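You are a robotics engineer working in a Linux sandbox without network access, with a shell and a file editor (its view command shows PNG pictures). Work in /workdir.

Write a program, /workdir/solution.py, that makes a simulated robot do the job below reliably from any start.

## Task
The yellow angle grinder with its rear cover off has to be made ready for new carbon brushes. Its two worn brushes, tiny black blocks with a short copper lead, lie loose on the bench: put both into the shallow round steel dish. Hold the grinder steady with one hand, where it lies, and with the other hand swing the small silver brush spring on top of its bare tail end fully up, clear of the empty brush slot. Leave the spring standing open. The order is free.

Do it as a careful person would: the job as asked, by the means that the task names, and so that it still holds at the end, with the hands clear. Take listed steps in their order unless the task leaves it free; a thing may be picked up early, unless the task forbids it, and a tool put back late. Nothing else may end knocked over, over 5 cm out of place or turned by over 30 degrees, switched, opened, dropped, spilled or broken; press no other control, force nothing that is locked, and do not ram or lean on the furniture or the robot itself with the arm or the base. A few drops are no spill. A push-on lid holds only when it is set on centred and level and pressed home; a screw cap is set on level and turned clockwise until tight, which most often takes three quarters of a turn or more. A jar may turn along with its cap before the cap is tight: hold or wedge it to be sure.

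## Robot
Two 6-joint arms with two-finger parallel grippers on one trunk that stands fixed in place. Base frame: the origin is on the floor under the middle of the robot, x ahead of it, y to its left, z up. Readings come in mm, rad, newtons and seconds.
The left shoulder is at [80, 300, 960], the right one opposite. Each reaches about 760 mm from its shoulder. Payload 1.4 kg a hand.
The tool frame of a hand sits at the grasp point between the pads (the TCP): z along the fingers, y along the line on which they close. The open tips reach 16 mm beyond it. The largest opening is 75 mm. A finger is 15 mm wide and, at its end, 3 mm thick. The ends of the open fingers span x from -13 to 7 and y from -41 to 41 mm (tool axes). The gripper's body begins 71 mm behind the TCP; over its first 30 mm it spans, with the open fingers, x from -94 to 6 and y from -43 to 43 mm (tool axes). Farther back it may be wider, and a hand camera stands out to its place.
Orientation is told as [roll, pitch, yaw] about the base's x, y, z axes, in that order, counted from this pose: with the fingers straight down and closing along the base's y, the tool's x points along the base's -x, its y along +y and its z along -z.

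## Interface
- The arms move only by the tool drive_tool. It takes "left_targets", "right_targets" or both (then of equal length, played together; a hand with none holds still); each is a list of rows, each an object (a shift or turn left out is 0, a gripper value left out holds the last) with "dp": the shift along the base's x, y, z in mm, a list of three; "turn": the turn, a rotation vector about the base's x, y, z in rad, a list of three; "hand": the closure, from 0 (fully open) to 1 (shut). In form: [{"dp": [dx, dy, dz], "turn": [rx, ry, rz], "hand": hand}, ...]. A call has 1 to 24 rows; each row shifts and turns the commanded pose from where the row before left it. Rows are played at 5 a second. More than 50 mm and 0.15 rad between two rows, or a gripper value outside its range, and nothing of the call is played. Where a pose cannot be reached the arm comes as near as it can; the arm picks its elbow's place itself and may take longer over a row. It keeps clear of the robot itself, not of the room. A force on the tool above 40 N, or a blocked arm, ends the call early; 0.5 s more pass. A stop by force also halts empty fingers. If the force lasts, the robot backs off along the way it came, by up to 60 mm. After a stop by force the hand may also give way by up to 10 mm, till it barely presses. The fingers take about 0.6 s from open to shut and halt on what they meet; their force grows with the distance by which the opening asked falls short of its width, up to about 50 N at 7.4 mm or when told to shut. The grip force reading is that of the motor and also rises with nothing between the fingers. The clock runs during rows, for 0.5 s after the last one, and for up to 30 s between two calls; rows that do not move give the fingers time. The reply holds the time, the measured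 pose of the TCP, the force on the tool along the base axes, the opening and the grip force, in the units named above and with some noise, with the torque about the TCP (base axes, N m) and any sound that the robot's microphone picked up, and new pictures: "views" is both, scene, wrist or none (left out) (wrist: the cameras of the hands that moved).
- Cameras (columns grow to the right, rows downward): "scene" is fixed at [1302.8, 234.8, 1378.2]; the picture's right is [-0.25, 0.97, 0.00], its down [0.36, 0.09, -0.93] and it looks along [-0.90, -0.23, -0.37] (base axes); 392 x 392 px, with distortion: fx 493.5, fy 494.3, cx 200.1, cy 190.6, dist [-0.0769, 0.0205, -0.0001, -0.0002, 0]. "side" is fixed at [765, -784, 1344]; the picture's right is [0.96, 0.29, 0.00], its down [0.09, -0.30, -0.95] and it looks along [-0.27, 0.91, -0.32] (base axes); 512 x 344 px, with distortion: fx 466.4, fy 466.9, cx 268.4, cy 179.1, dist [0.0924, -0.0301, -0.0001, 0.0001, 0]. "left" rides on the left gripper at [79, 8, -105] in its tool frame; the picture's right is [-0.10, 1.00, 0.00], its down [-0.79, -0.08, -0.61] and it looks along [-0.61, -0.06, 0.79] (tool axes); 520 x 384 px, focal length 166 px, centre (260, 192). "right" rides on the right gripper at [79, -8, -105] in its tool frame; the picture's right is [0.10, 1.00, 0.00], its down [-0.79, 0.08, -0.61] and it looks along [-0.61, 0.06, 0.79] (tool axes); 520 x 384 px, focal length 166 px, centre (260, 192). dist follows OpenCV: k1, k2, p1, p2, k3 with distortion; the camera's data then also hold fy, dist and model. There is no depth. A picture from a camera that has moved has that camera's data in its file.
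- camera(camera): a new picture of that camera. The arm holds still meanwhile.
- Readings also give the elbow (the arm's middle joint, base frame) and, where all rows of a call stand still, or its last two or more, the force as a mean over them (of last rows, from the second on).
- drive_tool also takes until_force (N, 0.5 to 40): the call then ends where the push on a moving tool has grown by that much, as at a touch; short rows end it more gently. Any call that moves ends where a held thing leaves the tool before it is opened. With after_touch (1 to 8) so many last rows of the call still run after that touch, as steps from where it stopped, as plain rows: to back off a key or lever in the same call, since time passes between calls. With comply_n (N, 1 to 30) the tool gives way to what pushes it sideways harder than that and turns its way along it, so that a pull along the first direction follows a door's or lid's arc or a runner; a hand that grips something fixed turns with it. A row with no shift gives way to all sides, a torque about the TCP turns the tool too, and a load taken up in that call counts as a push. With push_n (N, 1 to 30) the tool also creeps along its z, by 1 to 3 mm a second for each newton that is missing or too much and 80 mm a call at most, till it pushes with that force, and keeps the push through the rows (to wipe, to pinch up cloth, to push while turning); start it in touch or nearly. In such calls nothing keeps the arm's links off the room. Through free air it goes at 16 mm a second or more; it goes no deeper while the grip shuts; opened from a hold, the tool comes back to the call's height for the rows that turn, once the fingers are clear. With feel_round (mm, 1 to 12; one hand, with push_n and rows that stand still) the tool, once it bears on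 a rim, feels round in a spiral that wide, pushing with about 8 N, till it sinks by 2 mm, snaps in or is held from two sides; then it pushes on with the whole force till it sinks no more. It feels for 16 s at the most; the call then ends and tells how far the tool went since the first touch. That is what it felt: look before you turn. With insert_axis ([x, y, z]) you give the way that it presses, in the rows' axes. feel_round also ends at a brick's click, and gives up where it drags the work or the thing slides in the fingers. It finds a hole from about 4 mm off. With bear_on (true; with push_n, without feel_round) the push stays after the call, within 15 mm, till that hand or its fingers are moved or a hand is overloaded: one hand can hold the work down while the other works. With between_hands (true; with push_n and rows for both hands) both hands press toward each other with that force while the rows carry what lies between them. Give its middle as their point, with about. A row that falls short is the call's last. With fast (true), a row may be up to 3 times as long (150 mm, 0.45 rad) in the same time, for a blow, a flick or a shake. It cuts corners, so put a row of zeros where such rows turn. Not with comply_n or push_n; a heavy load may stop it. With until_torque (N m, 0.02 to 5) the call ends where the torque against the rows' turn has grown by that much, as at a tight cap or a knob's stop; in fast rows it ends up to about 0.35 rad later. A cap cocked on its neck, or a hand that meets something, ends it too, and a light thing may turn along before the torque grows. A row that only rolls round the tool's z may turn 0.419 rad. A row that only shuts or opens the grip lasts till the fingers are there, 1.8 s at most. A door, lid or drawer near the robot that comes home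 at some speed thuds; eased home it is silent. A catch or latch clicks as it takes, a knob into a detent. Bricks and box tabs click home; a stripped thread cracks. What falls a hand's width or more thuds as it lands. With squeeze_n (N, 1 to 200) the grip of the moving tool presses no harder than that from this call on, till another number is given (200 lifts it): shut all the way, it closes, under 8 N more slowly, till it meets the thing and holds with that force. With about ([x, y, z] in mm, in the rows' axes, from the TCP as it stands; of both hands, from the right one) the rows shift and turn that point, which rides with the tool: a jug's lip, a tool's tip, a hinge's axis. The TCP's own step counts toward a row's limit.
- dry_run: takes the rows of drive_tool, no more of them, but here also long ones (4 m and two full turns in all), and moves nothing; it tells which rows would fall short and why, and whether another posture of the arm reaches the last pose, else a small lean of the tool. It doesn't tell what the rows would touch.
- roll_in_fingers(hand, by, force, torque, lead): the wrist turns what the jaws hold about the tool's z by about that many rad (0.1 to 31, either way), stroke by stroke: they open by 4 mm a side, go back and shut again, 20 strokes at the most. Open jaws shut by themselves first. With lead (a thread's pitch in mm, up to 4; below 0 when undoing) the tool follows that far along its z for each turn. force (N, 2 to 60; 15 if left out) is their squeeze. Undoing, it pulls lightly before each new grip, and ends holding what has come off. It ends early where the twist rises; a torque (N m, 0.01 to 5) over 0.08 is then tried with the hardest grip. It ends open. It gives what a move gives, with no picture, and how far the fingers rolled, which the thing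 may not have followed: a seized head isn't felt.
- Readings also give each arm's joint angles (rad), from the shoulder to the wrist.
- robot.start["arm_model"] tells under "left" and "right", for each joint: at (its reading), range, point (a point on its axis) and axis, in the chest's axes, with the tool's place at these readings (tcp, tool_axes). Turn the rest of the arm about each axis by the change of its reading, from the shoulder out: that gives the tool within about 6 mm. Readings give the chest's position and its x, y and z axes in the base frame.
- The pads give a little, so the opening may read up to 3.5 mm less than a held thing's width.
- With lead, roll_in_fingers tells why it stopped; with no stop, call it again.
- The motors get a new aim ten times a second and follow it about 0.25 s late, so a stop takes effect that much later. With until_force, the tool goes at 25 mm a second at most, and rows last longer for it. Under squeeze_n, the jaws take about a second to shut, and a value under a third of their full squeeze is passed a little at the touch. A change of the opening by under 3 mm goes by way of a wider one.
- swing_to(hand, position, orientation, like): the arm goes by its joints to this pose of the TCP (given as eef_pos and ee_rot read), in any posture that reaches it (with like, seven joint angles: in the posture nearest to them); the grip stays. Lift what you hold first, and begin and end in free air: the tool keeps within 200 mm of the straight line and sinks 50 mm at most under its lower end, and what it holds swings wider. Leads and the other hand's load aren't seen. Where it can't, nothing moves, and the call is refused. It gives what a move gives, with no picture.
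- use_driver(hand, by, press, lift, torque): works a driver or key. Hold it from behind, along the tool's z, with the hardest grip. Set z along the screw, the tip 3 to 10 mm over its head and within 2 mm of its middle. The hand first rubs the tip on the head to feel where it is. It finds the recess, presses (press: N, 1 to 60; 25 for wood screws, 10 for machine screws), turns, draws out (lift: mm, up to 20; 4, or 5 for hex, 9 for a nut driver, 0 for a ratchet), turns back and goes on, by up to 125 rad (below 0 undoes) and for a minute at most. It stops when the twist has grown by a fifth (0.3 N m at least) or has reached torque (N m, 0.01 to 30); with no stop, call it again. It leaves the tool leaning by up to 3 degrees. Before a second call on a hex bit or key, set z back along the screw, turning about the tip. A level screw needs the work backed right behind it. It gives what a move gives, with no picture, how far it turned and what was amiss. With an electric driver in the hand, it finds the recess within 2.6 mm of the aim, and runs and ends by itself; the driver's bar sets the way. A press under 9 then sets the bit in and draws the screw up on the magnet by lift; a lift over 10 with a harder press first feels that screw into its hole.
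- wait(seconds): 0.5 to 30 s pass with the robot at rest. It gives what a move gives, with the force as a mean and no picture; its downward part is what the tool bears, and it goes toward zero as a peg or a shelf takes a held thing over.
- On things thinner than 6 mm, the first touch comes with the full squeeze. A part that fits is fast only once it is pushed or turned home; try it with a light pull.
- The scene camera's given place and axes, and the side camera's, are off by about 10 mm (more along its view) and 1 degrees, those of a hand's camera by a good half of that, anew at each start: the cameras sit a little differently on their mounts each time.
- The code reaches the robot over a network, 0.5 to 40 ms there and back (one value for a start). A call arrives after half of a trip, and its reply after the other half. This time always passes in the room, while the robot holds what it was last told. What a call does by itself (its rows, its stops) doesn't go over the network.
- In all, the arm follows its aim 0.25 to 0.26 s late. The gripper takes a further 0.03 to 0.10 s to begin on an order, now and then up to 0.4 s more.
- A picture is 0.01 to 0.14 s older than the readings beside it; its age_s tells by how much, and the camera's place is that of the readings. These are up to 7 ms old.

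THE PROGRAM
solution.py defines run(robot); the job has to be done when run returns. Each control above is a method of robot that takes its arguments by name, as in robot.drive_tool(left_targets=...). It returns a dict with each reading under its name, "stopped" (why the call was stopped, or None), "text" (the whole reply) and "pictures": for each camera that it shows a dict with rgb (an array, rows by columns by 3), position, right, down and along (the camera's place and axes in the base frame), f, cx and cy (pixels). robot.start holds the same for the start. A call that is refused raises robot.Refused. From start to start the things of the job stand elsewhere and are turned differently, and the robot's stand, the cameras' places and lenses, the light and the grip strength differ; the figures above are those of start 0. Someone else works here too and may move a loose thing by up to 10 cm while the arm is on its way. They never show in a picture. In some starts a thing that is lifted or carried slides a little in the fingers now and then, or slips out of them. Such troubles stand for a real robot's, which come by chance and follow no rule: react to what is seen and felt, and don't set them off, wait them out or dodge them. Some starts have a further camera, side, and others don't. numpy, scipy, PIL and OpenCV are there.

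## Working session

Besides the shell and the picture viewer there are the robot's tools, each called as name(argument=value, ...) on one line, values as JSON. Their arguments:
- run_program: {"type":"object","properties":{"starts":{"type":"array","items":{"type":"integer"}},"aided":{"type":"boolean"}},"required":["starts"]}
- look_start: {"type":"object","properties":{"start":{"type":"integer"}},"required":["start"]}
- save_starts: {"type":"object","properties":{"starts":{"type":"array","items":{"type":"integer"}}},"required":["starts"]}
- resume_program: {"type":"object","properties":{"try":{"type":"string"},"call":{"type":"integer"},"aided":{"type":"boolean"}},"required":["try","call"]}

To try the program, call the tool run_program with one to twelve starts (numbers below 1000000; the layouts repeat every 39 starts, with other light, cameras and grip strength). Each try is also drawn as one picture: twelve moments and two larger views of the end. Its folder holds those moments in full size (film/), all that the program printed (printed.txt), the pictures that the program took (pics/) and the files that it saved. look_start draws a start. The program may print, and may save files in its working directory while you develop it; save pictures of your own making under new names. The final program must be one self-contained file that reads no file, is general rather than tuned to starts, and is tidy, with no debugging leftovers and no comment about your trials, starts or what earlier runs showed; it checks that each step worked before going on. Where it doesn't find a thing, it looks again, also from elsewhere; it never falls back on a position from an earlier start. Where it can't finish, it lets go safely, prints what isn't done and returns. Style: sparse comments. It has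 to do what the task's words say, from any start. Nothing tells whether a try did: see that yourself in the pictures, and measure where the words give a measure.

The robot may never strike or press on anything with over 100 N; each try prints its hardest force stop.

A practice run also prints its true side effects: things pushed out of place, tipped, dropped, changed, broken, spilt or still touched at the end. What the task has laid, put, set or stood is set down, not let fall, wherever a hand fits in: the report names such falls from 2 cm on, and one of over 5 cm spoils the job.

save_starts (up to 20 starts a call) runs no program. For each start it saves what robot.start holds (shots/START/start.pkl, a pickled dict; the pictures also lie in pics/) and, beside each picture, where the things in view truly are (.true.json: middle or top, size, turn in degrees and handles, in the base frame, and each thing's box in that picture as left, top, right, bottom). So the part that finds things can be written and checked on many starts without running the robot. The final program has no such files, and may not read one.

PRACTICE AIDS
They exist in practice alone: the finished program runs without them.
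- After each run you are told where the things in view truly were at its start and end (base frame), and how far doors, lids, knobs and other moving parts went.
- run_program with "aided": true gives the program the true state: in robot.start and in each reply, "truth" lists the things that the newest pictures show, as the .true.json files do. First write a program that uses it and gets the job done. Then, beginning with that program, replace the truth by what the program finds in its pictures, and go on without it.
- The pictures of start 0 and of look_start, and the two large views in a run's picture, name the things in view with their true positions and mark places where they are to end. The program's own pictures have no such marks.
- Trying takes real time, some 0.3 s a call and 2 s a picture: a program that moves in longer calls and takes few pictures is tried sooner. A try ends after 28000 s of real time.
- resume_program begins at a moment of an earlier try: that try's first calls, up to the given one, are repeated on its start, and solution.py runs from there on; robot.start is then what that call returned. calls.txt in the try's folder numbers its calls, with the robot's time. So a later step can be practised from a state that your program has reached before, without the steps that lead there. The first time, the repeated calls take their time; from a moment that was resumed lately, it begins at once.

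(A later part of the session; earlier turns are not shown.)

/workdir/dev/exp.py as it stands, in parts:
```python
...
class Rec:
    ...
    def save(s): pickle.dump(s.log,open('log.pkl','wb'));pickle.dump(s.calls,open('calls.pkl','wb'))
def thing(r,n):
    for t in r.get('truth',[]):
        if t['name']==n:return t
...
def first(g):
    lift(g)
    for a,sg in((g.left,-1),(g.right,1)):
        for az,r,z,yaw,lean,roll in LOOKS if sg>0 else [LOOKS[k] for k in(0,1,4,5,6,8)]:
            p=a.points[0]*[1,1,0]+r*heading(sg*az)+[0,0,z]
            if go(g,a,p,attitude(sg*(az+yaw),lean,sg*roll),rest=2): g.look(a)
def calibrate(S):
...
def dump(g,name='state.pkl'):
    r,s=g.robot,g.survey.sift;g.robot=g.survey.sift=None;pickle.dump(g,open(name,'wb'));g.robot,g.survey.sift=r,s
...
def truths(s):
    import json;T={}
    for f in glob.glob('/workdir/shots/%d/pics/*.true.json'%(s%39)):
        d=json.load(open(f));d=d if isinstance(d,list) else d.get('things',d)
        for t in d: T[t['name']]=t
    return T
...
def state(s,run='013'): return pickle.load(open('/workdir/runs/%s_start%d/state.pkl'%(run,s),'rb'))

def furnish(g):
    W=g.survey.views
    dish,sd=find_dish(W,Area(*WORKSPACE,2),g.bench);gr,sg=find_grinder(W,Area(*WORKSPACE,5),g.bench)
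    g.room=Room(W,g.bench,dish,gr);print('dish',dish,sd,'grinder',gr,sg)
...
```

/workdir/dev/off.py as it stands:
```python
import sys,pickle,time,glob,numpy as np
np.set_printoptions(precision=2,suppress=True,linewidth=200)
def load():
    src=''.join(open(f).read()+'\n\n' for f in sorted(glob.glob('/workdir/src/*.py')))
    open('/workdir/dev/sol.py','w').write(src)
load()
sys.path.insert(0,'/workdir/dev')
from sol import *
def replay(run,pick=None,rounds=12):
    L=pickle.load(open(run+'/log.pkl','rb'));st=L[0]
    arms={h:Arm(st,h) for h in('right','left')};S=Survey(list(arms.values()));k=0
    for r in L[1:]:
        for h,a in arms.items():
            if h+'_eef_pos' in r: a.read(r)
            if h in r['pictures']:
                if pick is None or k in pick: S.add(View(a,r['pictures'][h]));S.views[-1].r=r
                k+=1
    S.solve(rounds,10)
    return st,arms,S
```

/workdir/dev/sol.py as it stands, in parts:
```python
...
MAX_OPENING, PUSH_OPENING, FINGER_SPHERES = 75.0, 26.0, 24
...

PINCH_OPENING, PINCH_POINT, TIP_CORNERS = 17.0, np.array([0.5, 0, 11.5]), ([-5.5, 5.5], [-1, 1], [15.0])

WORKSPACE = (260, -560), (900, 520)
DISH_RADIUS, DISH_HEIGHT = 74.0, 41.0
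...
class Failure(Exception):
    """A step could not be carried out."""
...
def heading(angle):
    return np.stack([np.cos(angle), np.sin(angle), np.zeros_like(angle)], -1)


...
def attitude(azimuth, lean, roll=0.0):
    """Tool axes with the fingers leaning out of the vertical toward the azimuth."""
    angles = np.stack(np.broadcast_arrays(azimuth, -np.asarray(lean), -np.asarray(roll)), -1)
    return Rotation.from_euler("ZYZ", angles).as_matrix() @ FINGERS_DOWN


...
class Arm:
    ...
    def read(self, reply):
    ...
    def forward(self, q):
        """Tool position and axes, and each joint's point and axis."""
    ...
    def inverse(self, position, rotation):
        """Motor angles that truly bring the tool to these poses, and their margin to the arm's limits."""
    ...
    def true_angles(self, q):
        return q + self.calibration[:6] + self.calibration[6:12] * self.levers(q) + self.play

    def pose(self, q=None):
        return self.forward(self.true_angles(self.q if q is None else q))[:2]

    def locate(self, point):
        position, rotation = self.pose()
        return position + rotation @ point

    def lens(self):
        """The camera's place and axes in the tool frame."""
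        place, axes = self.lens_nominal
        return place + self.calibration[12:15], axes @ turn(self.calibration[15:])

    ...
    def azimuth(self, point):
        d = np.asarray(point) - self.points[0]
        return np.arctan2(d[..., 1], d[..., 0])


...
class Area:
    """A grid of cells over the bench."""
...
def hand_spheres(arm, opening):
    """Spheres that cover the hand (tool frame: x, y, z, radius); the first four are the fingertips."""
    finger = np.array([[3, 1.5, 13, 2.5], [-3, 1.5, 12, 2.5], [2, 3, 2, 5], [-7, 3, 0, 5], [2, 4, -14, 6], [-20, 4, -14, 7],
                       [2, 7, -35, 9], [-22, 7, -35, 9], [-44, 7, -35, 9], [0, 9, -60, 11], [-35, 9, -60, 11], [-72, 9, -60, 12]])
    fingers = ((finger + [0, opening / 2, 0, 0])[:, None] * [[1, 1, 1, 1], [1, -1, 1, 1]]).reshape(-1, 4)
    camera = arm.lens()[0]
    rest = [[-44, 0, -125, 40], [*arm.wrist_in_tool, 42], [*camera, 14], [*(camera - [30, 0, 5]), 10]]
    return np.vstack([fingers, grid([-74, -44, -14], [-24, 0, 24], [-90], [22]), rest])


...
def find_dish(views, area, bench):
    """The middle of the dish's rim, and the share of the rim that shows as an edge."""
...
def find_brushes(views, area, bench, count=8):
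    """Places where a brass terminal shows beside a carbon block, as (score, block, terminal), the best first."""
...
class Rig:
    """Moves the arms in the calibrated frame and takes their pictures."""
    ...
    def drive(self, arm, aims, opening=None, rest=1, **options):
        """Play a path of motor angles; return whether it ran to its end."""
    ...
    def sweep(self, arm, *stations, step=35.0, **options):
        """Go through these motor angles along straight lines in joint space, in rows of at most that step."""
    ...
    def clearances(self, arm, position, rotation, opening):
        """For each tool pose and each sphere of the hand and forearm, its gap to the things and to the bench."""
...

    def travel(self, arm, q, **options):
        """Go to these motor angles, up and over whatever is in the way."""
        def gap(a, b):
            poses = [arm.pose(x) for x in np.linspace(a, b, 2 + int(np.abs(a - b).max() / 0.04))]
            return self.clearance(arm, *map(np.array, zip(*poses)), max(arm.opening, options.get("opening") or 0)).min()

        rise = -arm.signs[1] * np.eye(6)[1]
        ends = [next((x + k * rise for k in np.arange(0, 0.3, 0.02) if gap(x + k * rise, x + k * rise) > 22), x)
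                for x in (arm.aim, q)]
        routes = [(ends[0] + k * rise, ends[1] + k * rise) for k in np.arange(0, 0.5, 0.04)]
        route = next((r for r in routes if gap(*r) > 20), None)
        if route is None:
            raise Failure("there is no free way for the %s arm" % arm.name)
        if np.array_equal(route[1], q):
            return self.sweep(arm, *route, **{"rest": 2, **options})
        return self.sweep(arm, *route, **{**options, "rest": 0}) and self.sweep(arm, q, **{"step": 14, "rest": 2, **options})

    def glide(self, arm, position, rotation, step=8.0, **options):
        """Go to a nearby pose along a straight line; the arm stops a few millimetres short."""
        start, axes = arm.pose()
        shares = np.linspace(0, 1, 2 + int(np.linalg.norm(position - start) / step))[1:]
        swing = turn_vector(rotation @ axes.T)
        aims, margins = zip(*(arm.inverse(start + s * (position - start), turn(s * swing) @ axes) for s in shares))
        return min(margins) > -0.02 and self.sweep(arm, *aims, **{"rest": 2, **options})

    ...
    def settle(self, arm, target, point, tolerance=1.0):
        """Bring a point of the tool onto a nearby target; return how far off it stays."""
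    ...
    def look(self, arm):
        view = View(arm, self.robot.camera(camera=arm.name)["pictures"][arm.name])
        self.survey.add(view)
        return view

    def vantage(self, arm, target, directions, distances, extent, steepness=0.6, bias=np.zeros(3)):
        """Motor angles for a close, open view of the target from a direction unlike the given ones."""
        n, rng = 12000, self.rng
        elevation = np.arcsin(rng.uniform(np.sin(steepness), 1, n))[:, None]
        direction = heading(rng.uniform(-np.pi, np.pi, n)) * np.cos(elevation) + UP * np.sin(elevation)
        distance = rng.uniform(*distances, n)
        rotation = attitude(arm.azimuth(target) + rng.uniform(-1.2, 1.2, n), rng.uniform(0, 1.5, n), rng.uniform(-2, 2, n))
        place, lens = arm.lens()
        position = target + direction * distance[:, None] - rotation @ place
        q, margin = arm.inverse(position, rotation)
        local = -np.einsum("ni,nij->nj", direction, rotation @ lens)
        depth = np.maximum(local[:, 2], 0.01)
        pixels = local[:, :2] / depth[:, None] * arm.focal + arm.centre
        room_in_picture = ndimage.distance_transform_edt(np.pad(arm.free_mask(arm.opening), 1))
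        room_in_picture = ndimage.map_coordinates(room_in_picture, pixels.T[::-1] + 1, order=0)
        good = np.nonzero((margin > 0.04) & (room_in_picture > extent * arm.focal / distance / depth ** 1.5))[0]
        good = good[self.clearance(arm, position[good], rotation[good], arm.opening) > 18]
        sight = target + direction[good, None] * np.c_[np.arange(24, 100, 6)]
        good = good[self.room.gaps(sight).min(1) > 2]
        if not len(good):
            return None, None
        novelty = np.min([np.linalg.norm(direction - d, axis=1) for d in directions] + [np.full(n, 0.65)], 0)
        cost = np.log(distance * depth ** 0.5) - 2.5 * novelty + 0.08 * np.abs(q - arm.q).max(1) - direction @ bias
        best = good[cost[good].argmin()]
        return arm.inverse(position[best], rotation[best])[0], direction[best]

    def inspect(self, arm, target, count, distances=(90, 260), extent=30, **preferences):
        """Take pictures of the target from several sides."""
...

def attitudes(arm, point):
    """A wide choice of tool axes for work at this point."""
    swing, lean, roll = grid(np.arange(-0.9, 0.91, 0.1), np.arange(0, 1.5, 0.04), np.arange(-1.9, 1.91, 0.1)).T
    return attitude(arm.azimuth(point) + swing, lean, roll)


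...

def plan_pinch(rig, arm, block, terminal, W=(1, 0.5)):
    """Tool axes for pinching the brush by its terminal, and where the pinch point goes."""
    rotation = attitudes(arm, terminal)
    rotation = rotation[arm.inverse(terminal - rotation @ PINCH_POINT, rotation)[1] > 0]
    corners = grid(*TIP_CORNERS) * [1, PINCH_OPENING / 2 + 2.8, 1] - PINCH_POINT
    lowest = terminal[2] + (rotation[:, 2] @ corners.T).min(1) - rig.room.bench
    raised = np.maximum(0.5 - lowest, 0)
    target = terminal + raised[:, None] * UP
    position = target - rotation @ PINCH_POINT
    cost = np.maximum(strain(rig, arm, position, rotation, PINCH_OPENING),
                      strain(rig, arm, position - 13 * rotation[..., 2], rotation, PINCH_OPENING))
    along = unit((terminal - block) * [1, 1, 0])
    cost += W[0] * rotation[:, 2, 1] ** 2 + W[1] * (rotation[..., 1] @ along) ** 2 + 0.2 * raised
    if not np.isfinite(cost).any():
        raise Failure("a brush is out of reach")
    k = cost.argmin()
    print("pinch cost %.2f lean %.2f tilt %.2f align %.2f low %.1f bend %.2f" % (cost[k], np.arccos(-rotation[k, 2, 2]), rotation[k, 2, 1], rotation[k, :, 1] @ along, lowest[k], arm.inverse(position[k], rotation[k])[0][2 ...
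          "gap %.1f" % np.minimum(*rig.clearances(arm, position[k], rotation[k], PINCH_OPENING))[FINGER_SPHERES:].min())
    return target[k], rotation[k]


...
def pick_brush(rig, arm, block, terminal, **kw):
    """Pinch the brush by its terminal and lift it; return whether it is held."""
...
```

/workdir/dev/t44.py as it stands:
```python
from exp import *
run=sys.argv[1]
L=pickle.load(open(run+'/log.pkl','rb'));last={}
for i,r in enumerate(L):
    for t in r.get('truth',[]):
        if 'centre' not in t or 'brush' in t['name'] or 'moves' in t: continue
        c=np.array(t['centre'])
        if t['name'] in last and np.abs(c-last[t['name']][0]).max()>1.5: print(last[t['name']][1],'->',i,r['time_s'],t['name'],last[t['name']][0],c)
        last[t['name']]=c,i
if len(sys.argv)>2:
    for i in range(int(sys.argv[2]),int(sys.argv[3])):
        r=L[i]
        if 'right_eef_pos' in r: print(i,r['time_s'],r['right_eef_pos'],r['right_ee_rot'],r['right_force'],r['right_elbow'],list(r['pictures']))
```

View /workdir/runs/023_start1/film.png

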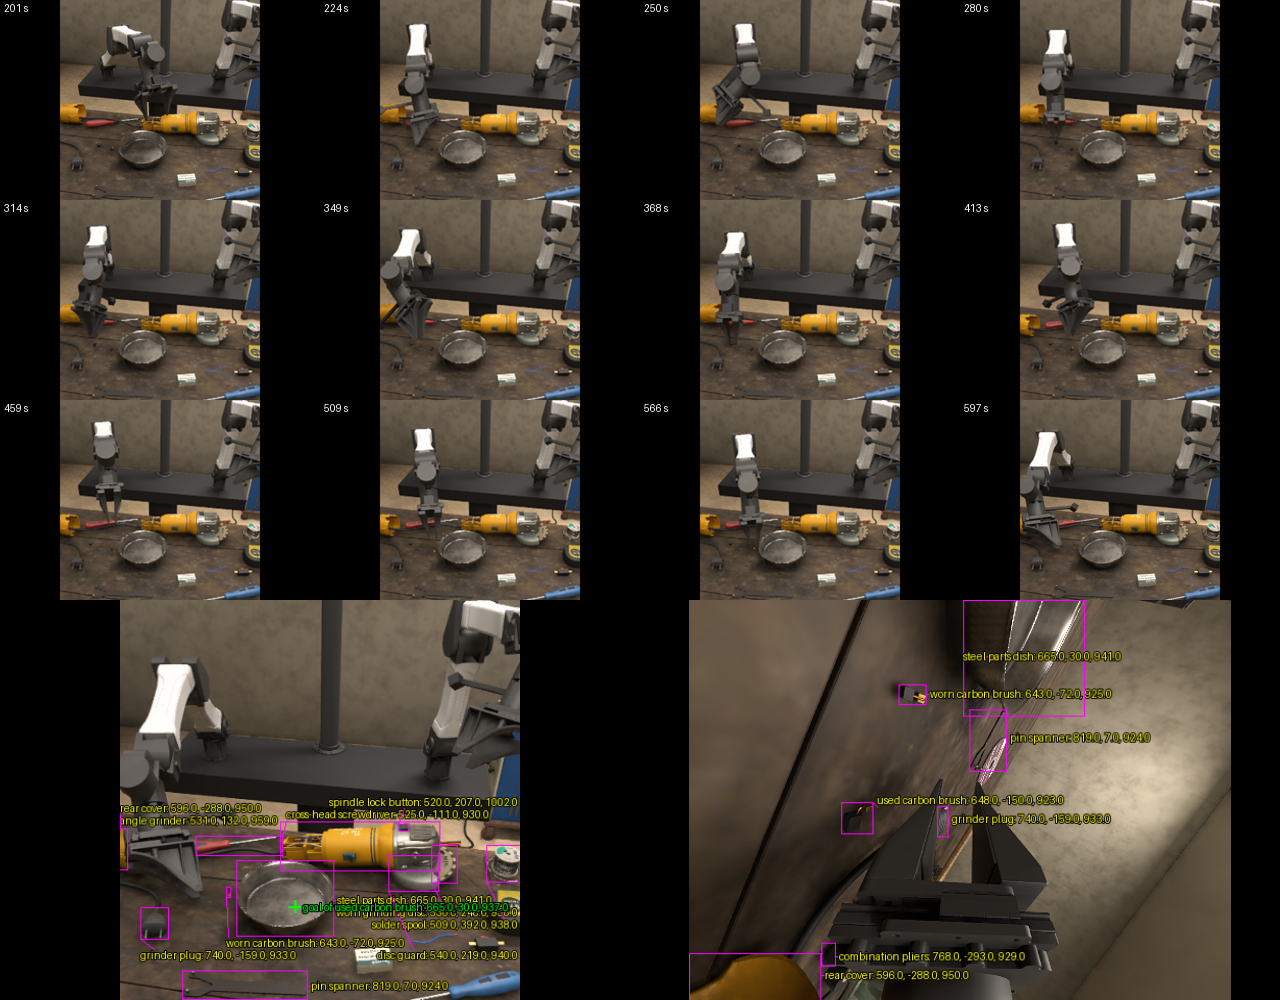

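```bash
cd /workdir/dev && python t44.py /workdir/runs/023_start1 124 142; python - <<'E'
from exp import *
L=pickle.load(open('/workdir/runs/023_start1/log.pkl','rb'));C=pickle.load(open('/workdir/runs/023_start1/calls.pkl','rb'))
for i in range(128,140):
    print(i,C[i][0],len(C[i][1].get('right_targets',[])),np.round(L[i]['right_joint angles'],2) if 'right_eef_pos' in L[i] else '',L[i]['stopped'],[(t['name'],t['centre']) for t in L[i].get('truth',[]) if t['name'] in('rear cover','grinder cord')])
g=state(1,'014');print(g.room.relief.max())
im=cv2.applyColorMap((g.room.relief*3).clip(0,255).astype(np.uint8)[::-1,::-1],cv2.COLORMAP_JET);cv2.imwrite('m1.png',cv2.resize(im,None,fx=4,fy=4,interpolation=0))
E
```

```text
135 -> 136 393.7 cross-head screwdriver [ 519. -112.  928.] [ 527. -111.  930.]
135 -> 136 393.7 rear cover [ 530. -290.  950.] [ 584. -289.  955.]
138 -> 139 400.2 rear cover [ 585. -289.  954.] [ 596. -288.  950.]
269 -> 270 593.8 cross-head screwdriver [ 527. -111.  930.] [ 525. -111.  930.]
124 376.9 [655.4, -149.3, 937.0] [-0.011, -0.69, 0.304] [2.4, 0.2, 1.5] [303.0, -238.2, 1090.8] []
125 377.8 [654.3, -148.0, 932.4] [-0.011, -0.684, 0.306] [-0.1, 1.4, 1.2] [300.8, -236.8, 1090.2] []
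126 378.8 [653.8, -146.2, 932.6] [-0.009, -0.686, 0.309] [-5.0, -1.9, -1.6] [301.8, -236.0, 1087.3] []
127 379.7 [655.9, -145.6, 933.3] [-0.01, -0.695, 0.309] [-2.1, -0.7, 0.3] [303.3, -237.8, 1087.9] []
129 382.3 [657.0, -144.9, 934.3] [-0.014, -0.703, 0.311] [3.3, 0.8, 1.3] [299.6, -237.5, 1090.7] []
131 384.9 [643.0, -148.4, 958.8] [-0.012, -0.683, 0.309] [3.3, 0.5, -1.5] [295.9, -239.8, 1099.2] []
133 387.3 [654.8, -145.2, 945.1] [-0.014, -0.7, 0.311] [-2.7, -0.7, 0.3] [304.3, -237.9, 1087.8] []
134 388.9 [655.3, -144.7, 943.8] [-0.014, -0.698, 0.314] [-3.5, -1.3, -0.1] [304.8, -239.0, 1084.3] []
135 390.6 [644.8, -147.5, 958.6] [-0.014, -0.688, 0.312] [4.1, 0.8, -0.4] [297.8, -238.4, 1098.7] []
136 393.7 [690.2, -103.1, 982.9] [-1.227, -0.44, 1.974] [7.4, 2.7, -1.6] [247.5, -242.0, 1158.4] []
137 395.0 [691.0, -102.6, 978.2] [-1.222, -0.438, 1.972] [-3.4, -0.8, 1.7] [246.0, -240.8, 1156.6] []
139 400.2 [699.7, -132.0, 1063.0] [1.286, -0.517, -0.908] [-9.0, -0.8, -2.0] [263.8, -276.1, 1150.2] []
140 402.4 [706.8, -131.7, 988.7] [1.174, -0.448, -0.855] [-6.9, 1.0, -0.3] [284.4, -271.4, 1129.7] []
128 camera 0  None [('rear cover', [530.0, -290.0, 950.0])]
129 drive_tool 7 [ 0.25  1.05  0.    0.55  0.85  1.54 -0.04] None [('rear cover', [530.0, -290.0, 950.0])]
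130 camera 0  None [('rear cover', [530.0, -290.0, 950.0])]
131 drive_tool 10 [ 0.25  1.01  0.    0.51  0.94  1.54 -0.04] None [('rear cover', [530.0, -290.0, 950.0])]
132 camera 0  None [('rear cover', [530.0, -290.0, 950.0])]
133 drive_tool 9 [ 0.25  1.07  0.    0.47  0.91  1.55 -0.04] None [('rear cover', [530.0, -290.0, 950.0])]
134 drive_tool 4 [ 0.25  1.07  0.    0.46  0.92  1.54 -0.05] None [('rear cover', [530.0, -290.0, 950.0])]
135 drive_tool 6 [ 0.25  1.02  0.    0.49  0.94  1.55 -0.05] None [('rear cover', [530.0, -290.0, 950.0])]
136 drive_tool 12 [ 0.3   0.72  0.    1.42 -0.26  1.33 -1.18] None [('rear cover', [584.0, -289.0, 955.0])]
137 drive_tool 4 [ 0.3   0.73  0.    1.42 -0.26  1.33 -1.19] None [('rear cover', [585.0, -289.0, 954.0])]
138 camera 0  None [('rear cover', [585.0, -289.0, 954.0])]
139 drive_tool 21 [0.11 0.76 0.   1.07 0.01 1.18 0.93] None [('rear cover', [596.0, -288.0, 950.0])]
97.3798736333847
```

View /workdir/dev/m1.png

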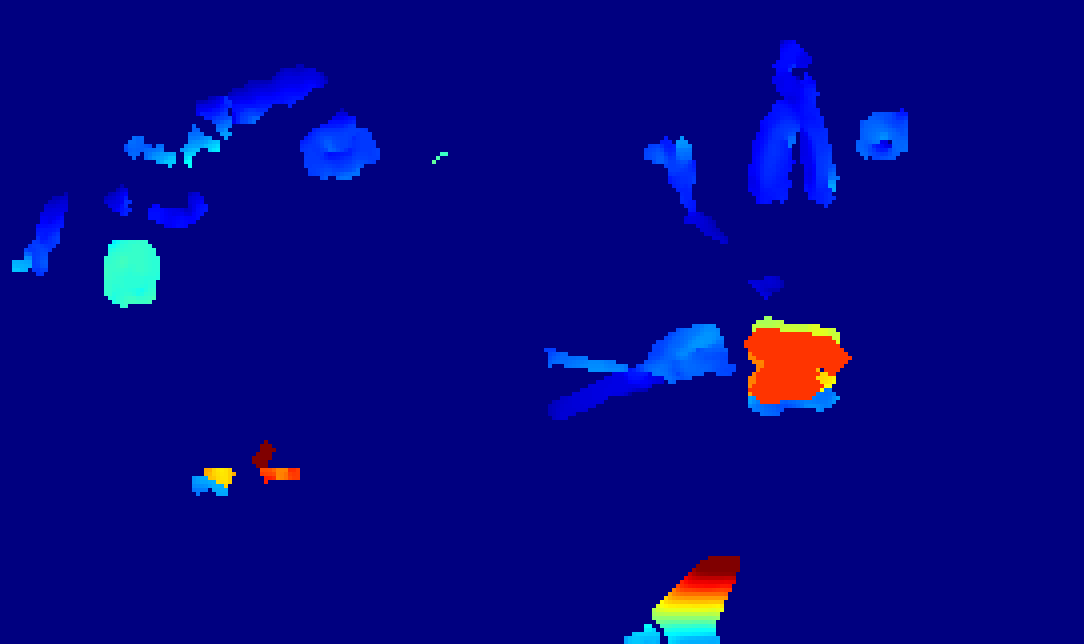

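```bash
cd /workdir/dev && python - <<'E'
from exp import *
L=pickle.load(open('/workdir/runs/023_start1/log.pkl','rb'))
ims=[L[i]['pictures']['right']['rgb'][:,:,::-1] for i in (128,132,138,141)]
cv2.imwrite('m1.png',cv2.resize(np.vstack([np.hstack(ims[:2]),np.hstack(ims[2:])]),None,fx=1.4,fy=1.4))
g=pickle.load(open('/workdir/runs/023_start1/state2.pkl','rb'));a=g.right
for i in(127,135,136,137):
    a.read(L[i]);p,R=a.pose();th,be=g.clearances(a,p,R,25);print(i,p,'cam',a.locate(a.lens()[0]),'wrist',a.locate(a.wrist_in_tool),th.min(),th.argmin(),be[24:].min(),be[24:].argmin()+24)
    print(a.forward(a.true_angles(a.q))[2])
a.read(L[135]);q0=a.q.copy();a.read(L[136]);q1=a.q.copy()
for s in np.linspace(0,1,8):
    p,R=a.pose(q0+s*(q1-q0));th,be=g.clearances(a,p,R,25);print(p+R@a.lens()[0],th.min(),th.argmin())
print(a.wrist_in_tool,a.lengths)
E
```

```text
127 [ 659.41 -136.64  934.71] cam [ 545.4  -173.76  960.43] wrist [ 585.74 -156.25 1088.89] 7.671384811401367 35 26.669213770376928 35
[[  60.   -300.    919.1 ]
 [  79.3  -294.75  960.  ]
 [ 301.27 -234.02 1089.41]
 [ 538.71 -169.08 1144.59]
 [ 614.37 -148.44 1114.83]
 [ 608.16 -150.21 1062.33]]
135 [ 648.49 -138.71  960.17] cam [ 534.67 -175.76  986.82] wrist [ 575.85 -157.64 1114.93] 30.488971710205078 1 53.05442717048095 35
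[[  60.   -300.    919.1 ]
 [  79.29 -294.7   960.  ]
 [ 296.73 -234.66 1097.19]
 [ 529.27 -170.47 1171.  ]
 [ 604.66 -149.71 1140.64]
 [ 598.09 -151.71 1088.18]]
136 [689.63 -95.8  985.32] cam [ 636.11 -206.13  985.12] wrist [ 538.09 -141.07 1052.92] 40.68716216825312 10 51.355703091458395 35
[[  60.   -300.    919.1 ]
 [  78.99 -293.71  960.  ]
 [ 244.94 -238.51 1157.79]
 [ 470.91 -163.38 1074.53]
 [ 549.05 -137.46 1090.61]
 [ 567.11 -123.74 1042.81]]
137 [690.37 -95.32 980.59] cam [ 636.92 -205.69  980.94] wrist [ 539.08 -140.48 1048.85] 38.189237637426395 10 47.17856108077319 35
[[  60.   -300.    919.1 ]
 [  78.98 -293.7   960.  ]
 [ 246.75 -237.81 1156.05]
 [ 472.01 -162.79 1070.8 ]
 [ 550.21 -136.8  1086.48]
 [ 568.06 -123.16 1038.59]]
[ 534.67 -175.76  986.82] 30.488971710205078 1
[ 554.3  -183.91  976.45] 22.77425765991211 35
[ 573.86 -191.09  968.57] 14.81143569946289 35
[ 592.47 -197.01  963.93] 15.738670349121094 35
[ 609.11 -201.48  963.04] 27.645931243896484 35
[ 622.68 -204.45  966.27] 33.87576675415039 35
[ 632.04 -205.95  973.68] 41.20698547363281 35
[ 636.11 -206.13  985.12] 40.68716216825312 10
[ -44.06    0.05 -166.26] [np.float64(264.0212491448368), np.float64(252.2710843517346), np.float64(74.01863323136304)]
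```

View /workdir/dev/m1.png

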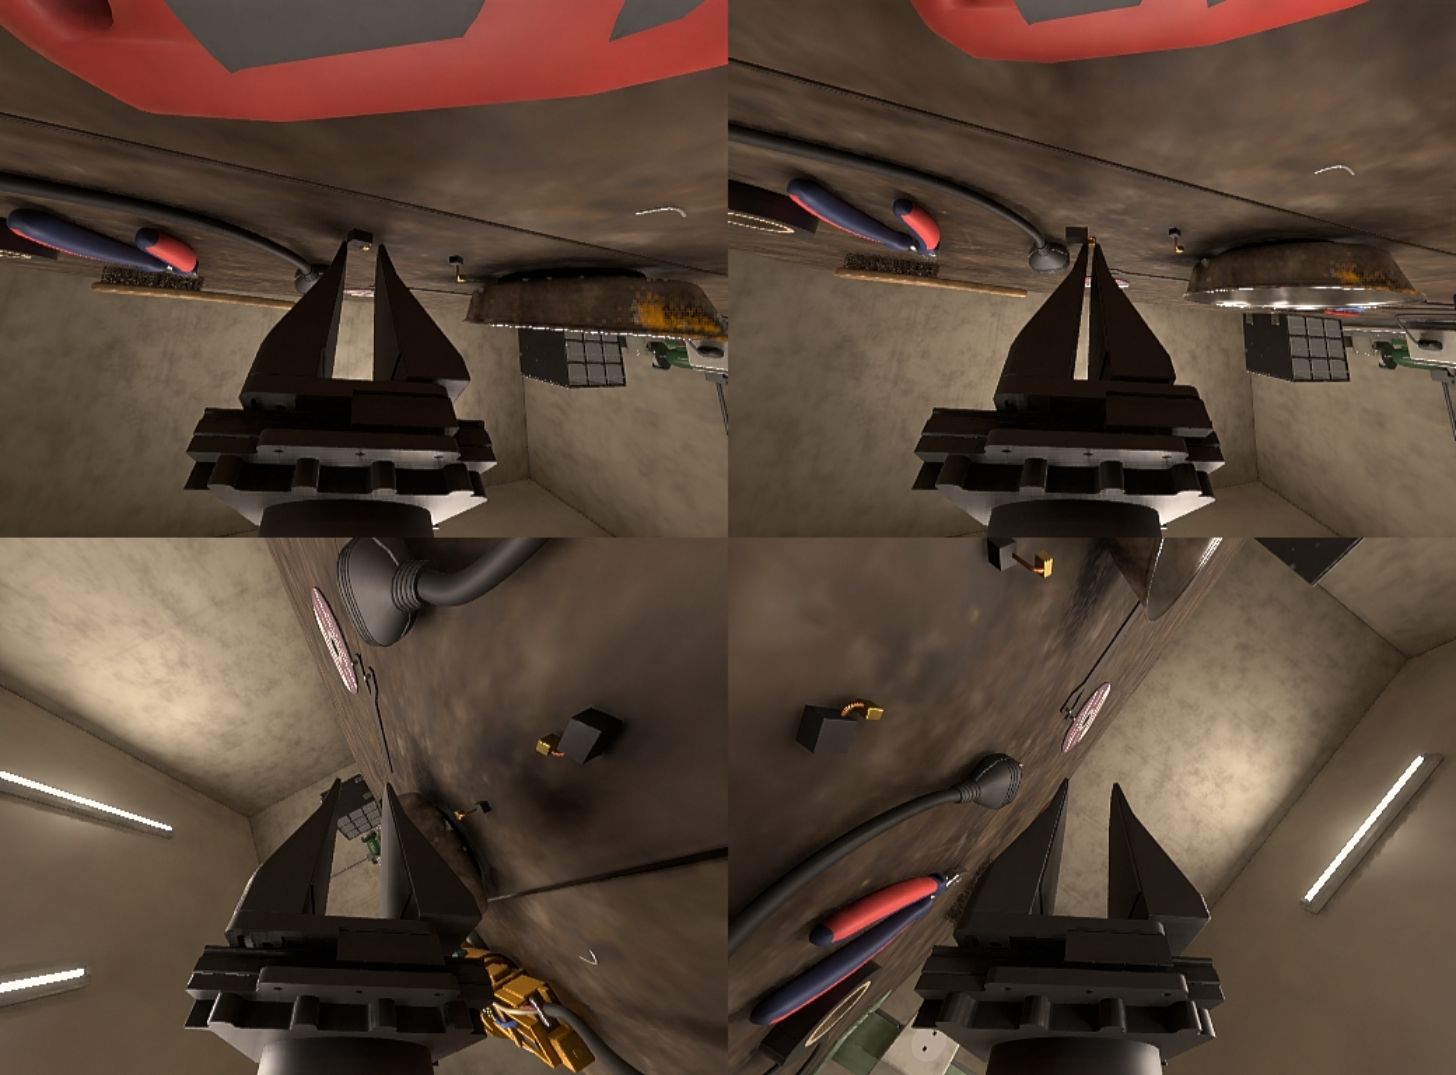

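```bash
cd /workdir/dev && python - <<'E'
from exp import *
fs=sorted(glob.glob('/workdir/runs/023_start1/film/*.png'));ims=[cv2.imread(f) for f in fs];print(ims[0].shape)
o=[cv2.resize((255*(im[100:300,0:200]/255)**.6).astype(np.uint8),None,fx=2,fy=2,interpolation=cv2.INTER_CUBIC) for im in ims]
cv2.imwrite('m1.png',np.vstack([np.hstack(o[k:k+4]) for k in(0,4,8)]))
E
```

```text
(400, 640, 3)
```

View /workdir/dev/m1.png

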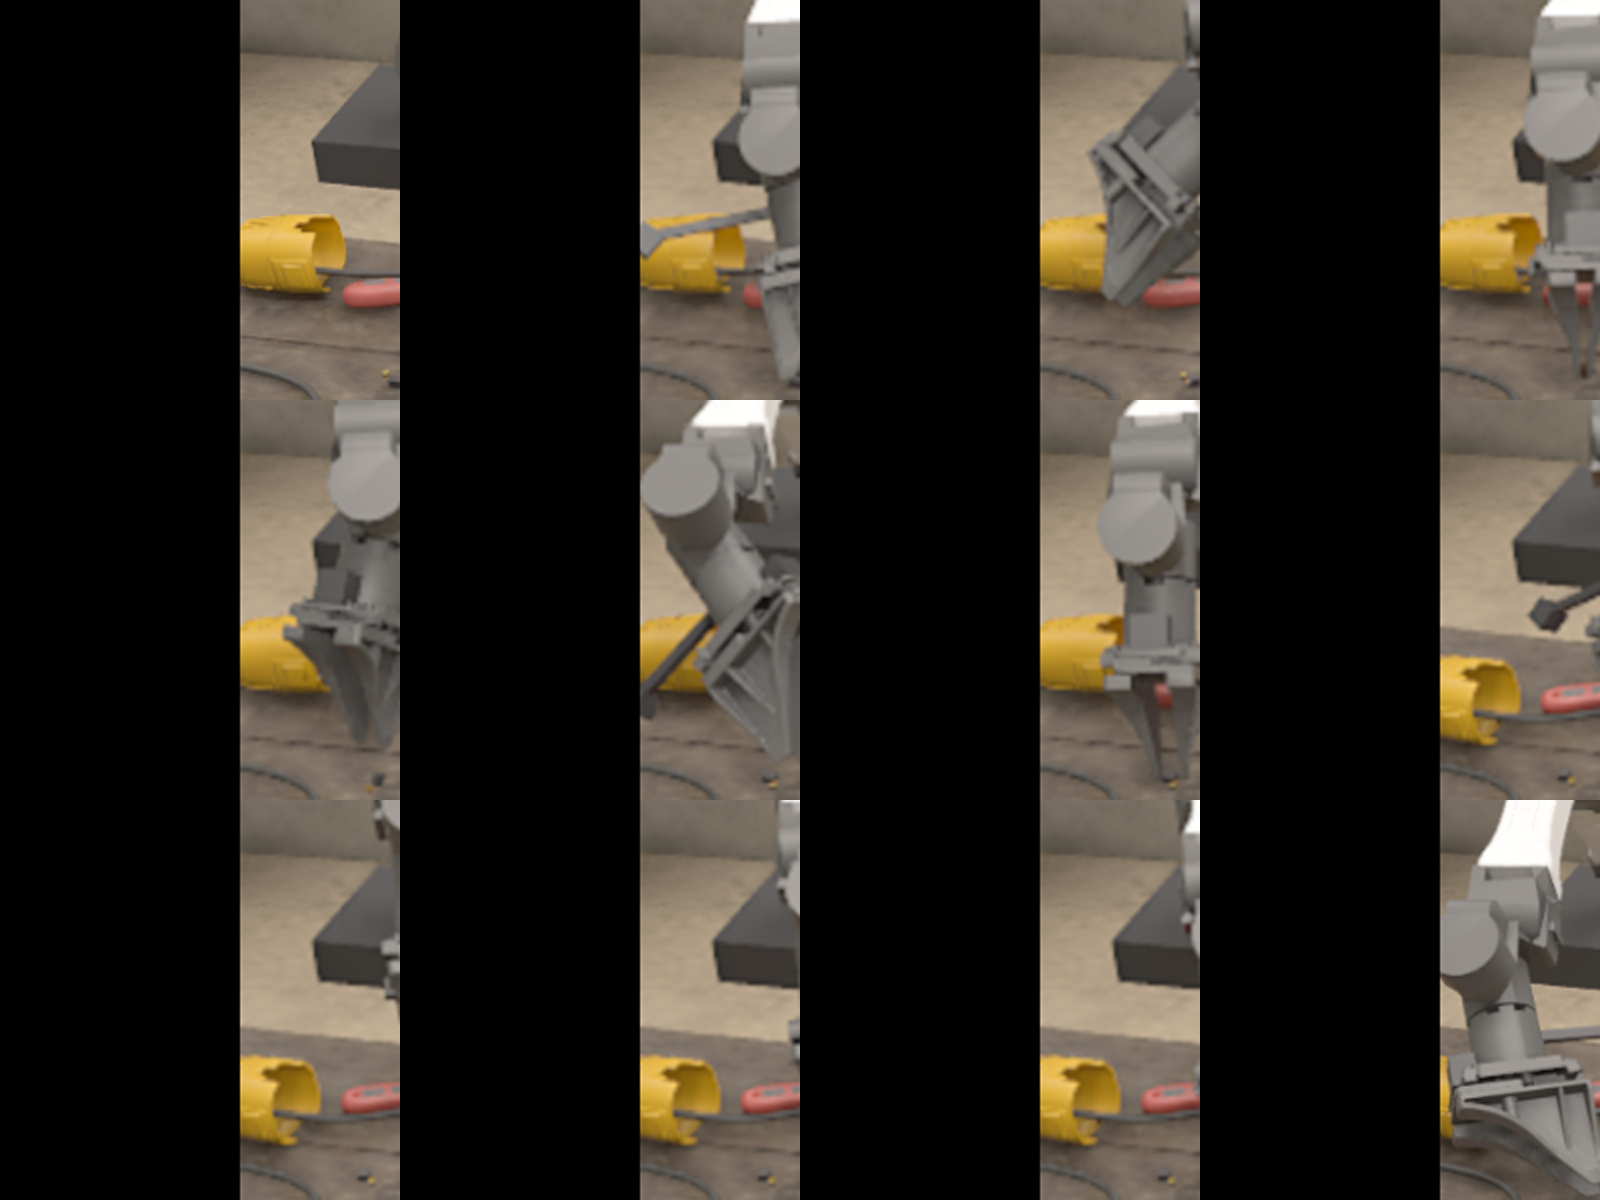

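```bash
cd /workdir/dev && python - <<'E'
from exp import *
import collections
N=collections.defaultdict(list)
for s in range(39):
    T=truths(s);G=np.array(T['angle grinder']['centre'])
    for n,t in T.items(): N[n].append(np.r_[(t['centre']-G)[:2],t['centre'][2]-920])
    if s in(1,):S={n:t.get('size') for n,t in T.items()}
for n,v in N.items(): v=np.array(v);print(n,len(v),np.median(v,0),np.ptp(v,axis=0),S.get(n))
E
```

```text
worn carbon brush 39 [ 120. -265.    7.] [143. 166.   2.] [14.0, 6.0, 15.0]
steel parts dish 39 [ 142. -101.   21.] [36. 73.  0.] [150.0, 146.0, 42.0]
used carbon brush 39 [ 119. -258.    7.] [0. 0. 0.] [14.0, 6.0, 16.0]
angle grinder 39 [ 0.  0. 39.] [0. 0. 0.] [76.0, 66.0, 279.0]
guard clamp lever 23 [-22. 139.  35.] [0. 0. 0.] None
solder spool 39 [-22. 260.  18.] [0. 0. 0.] [56.0, 62.0, 36.0]
rear cover 39 [  -1. -423.   30.] [0. 0. 0.] [72.0, 65.0, 117.0]
worn grinding disc 39 [ -1. 116.  18.] [0. 0. 0.] [115.0, 115.0, 3.0]
disc guard 39 [ 9. 87. 20.] [0. 0. 0.] None
spindle lock button 39 [-11.  75.  82.] [0. 0. 0.] None
cover screw 30 [ -12. -590.    3.] [0. 0. 0.] None
cross-head screwdriver 36 [ -12. -245.    8.] [0. 0. 0.] [207.0, 27.0, 24.0]
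grinder switch 31 [ 34. -11.  43.] [0. 0. 0.] None
grinder cord 31 [  98. -513.    9.] [0. 0. 0.] None
tape measure 35 [104. 249.  17.] [0. 0. 0.] [68.0, 66.0, 34.0]
side handle 25 [-67. 478.  21.] [0. 0. 0.] [42.0, 42.0, 118.0]
tape lock slider 14 [ 68. 252.  17.] [0. 0. 0.] None
soldering gun 18 [ 56. 475.  16.] [0. 0. 0.] [238.0, 154.0, 46.0]
tape hook 11 [ 72. 266.  17.] [0. 0. 0.] None
blue lead 5 [159. 134.   1.] [0. 0. 0.] None
spare switch 3 [164. 208.   7.] [0. 0. 0.] None
grinder spindle 6 [ -1. 115.  20.] [0. 0. 0.] None
steel rod 2 [ 122. -639.    3.] [0. 0. 0.] None
flange nut 2 [ -1. 116.  13.] [0. 0. 0.] None
soldering gun trigger 1 [ 37. 427.  18.] [0. 0. 0.] None
```

```bash
cd /workdir && python - <<'E'
s=open('src/d_rig.py').read()
a=s.index("        rise = -arm.signs[1]");b=s.index("    def glide")
s=s[:a]+'''        def lowest(a, b):
            rise = -arm.signs[1] * np.eye(6)[1]
            for k in np.arange(0, 0.6, 0.02):
                if gap(a + k * rise, b + k * rise) > TRAVEL_GAP:
                    return a + k * rise, b + k * rise
            raise Failure("there is no free way for the %s arm" % arm.name)

        start, end = lowest(lowest(arm.aim, arm.aim)[0], lowest(q, q)[0])
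        return ((np.array_equal(start, arm.aim) or self.sweep(arm, start, step=16, rest=0))
                and self.sweep(arm, end, opening=opening, rest=2 * np.array_equal(end, q))
                and (np.array_equal(end, q) or self.sweep(arm, q, step=12, rest=2)))

'''+s[b:]
s=s.replace("def travel(self, arm, q, **options):","def travel(self, arm, q, opening=None):").replace('max(arm.opening, options.get("opening") or 0)','max(arm.opening, opening or 0)')
s=s.replace("rotation[good], arm.opening) > 18]","rotation[good], arm.opening) > 24]")
s=s.replace("        rotation = attitude(arm.azimuth(target) + rng.uniform(-1.2, 1.2, n), rng.uniform(0, 1.5, n), rng.uniform(-2, 2, n))\n","        rotation = self.attitudes(arm, target, n)\n")
s=s.replace("    def vantage(",'''    def attitudes(self, arm, point, count):
        """A wide choice of tool axes for work at this point."""
        swing, lean, roll = self.rng.uniform([-1.1, 0, -2], [1.1, 1.5, 2], (count, 3)).T
        return attitude(arm.azimuth(point) + swing, lean, roll)

    def strain(self, arm, position, rotation, opening, allowance=0):
        """A cost that grows near the arm's limits and near obstacles; the fingers may come closer by the allowance."""
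        q, margin = arm.inverse(position, rotation)
        cost, k = np.full(len(q), np.inf), margin > 0
        things, bench = self.clearances(arm, position[k], rotation[k], opening)
        things[:, :FINGER_SPHERES] += allowance
        gap = np.minimum(things.min(1), bench[:, FINGER_SPHERES:].min(1))
        cost[k] = np.where(gap < 0, np.inf, 1.5 * (0.9 - q[k, 2]).clip(0) ** 2 + 0.3 * (1 - margin[k] / 0.1).clip(0)
                           + 2 * (1 - gap / 20).clip(0) ** 2)
        return cost

    def vantage(''')
open('src/d_rig.py','w').write(s)
s=open('src/b_room.py').read()
s=s.replace("[*camera, 14], [*(camera - [30, 0, 5]), 10]]","[*(camera + [3, 0, -4]), 17],\n            [*(camera - [25, 0, 10]), 11], [*(camera - [50, 0, 15]), 11]]")
open('src/b_room.py','w').write(s)
s=open('src/a_core.py').read()
s=s.replace("WORKSPACE = ","TRAVEL_GAP, RELEASE_HEIGHT = 32.0, 17.0\nWORKSPACE = ").replace("17.0, np.array([0.5, 0, 11.5])","15.0, np.array([0.5, 0, 12.0])")
open('src/a_core.py','w').write(s)
s=open('src/f_brush.py').read()
a=s.index("def attitudes");b=s.index("def plan_pinch")
s=s[:a]+s[b:]
s=s.replace("rotation = attitudes(arm, terminal)","rotation = rig.attitudes(arm, terminal, 40000)").replace("strain(rig, arm, position, rotation, PINCH_OPENING)","rig.strain(arm, position, rotation, PINCH_OPENING, 14)").replace("strain(rig, arm, position - 13 * rotation[..., 2], rotation, PINCH_OPENING)","rig.strain(arm, position - 13 * rotation[..., 2], rotation, PINCH_OPENING, 14)")
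s+='''

def plan_release(rig, arm, taken):
    """A place on the dish's floor apart from the taken ones, and tool axes that reach it."""
    room, count = rig.room, 40000
    radius = 36 * np.sqrt(rig.rng.uniform(0, 1, count))
    target = np.r_[room.dish[:2], room.bench + RELEASE_HEIGHT] + radius[:, None] * heading(rig.rng.uniform(0, 2 * np.pi, count))
    rotation = rig.attitudes(arm, room.dish, count)
    cost = rig.strain(arm, target - rotation @ PINCH_POINT, rotation, PINCH_OPENING) + 0.2 * (radius / 36) ** 2
    cost += 0.03 * np.linalg.norm(rotation - arm.pose()[1], axis=(1, 2)) ** 2
    for offset in taken:
        cost += (1 - np.linalg.norm((target - room.dish - offset)[:, :2], axis=1) / 35).clip(0) ** 2 * 3
    if np.isinf(cost.min()):
        raise Failure("the dish is out of reach")
    k = cost.argmin()
    position = target - rotation @ PINCH_POINT
    print("release cost %.2f lean %.2f tilt %.2f bend %.2f" % (cost[k], np.arccos(-rotation[k, 2, 2]), rotation[k, 2, 1], arm.inverse(position[k], rotation[k])[0][2]),
          "gap %.1f" % rig.clearances(arm, position[k], rotation[k], PINCH_OPENING)[0].min(), target[k] - room.dish)
    return target[k], rotation[k]


def place_brush(rig, arm, taken):
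    target, rotation = plan_release(rig, arm, taken)
    q = arm.inverse(target - rotation @ PINCH_POINT, rotation)[0]
    rig.travel(arm, q - 0.1 * arm.signs[1] * np.eye(6)[1])
    view = rig.look(arm)
    dish, fit = find_dish([view], Area(rig.room.dish - 120, rig.room.dish + 120, 2), rig.room.bench)
    print("dish", dish - rig.room.dish, fit, arm.opening, TRUTH())
    rig.sweep(arm, q, step=10, rest=2)
    print(arm.locate(PINCH_POINT) - target, rig.settle(arm, target, PINCH_POINT, 2.5), arm.opening, TRUTH())
    rig.drive(arm, [], opening=PINCH_OPENING, rest=4)
    print(TRUTH())
    taken.append(target - rig.room.dish)
    rig.sweep(arm, q - 0.1 * arm.signs[1] * np.eye(6)[1], step=10)
    print(TRUTH())
'''
open('src/f_brush.py','w').write(s)
E
cat > solution.py <<'E'
import sys,os;sys.path.insert(0,'/workdir/dev')
from exp import *
import sol,re
def run(robot):
    rec=Rec(robot)
    s=re.search(r'start(\d+)',os.getcwd()).group(1)
    g=Rig(rec);first(g);g.bench,sl=calibrate(g.survey);furnish(g);a=g.right;print('call',len(rec.log)-1);dump(g)
    T=truths(int(s));off=g.room.dish-T['steel parts dish']['centre'];off[2]=g.bench-920;taken=[];g.close={}
    try:
      for n in('used','worn'):
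        def TR():
            r=rec.camera(camera='right');t=thing(r,n+' carbon brush');return t and '%d,%d,%d/%d/%d'%(*t['centre'],t['yaw'],t['tilt'])
        sol.TRUTH=TR
        c=T[n+' carbon brush']['centre']+off;W=g.close[n]=g.inspect(a,c,3,(80,260),30)
        sc,b,te=find_brushes(W,Area(c-30,c+30,.5),g.bench,3)[0];print('==',n,sc,b,te-b,TR());c=te
        if pick_brush(g,a,b,te): place_brush(g,a,taken)
    except Failure as e: print(e)
    g.close['dish']=g.inspect(a,np.r_[g.room.dish[:2],g.bench+5],3,(120,300),60,steepness=.8)
    rec.save();dump(g,'state2.pkl')
E
```

```text
(no output)
```

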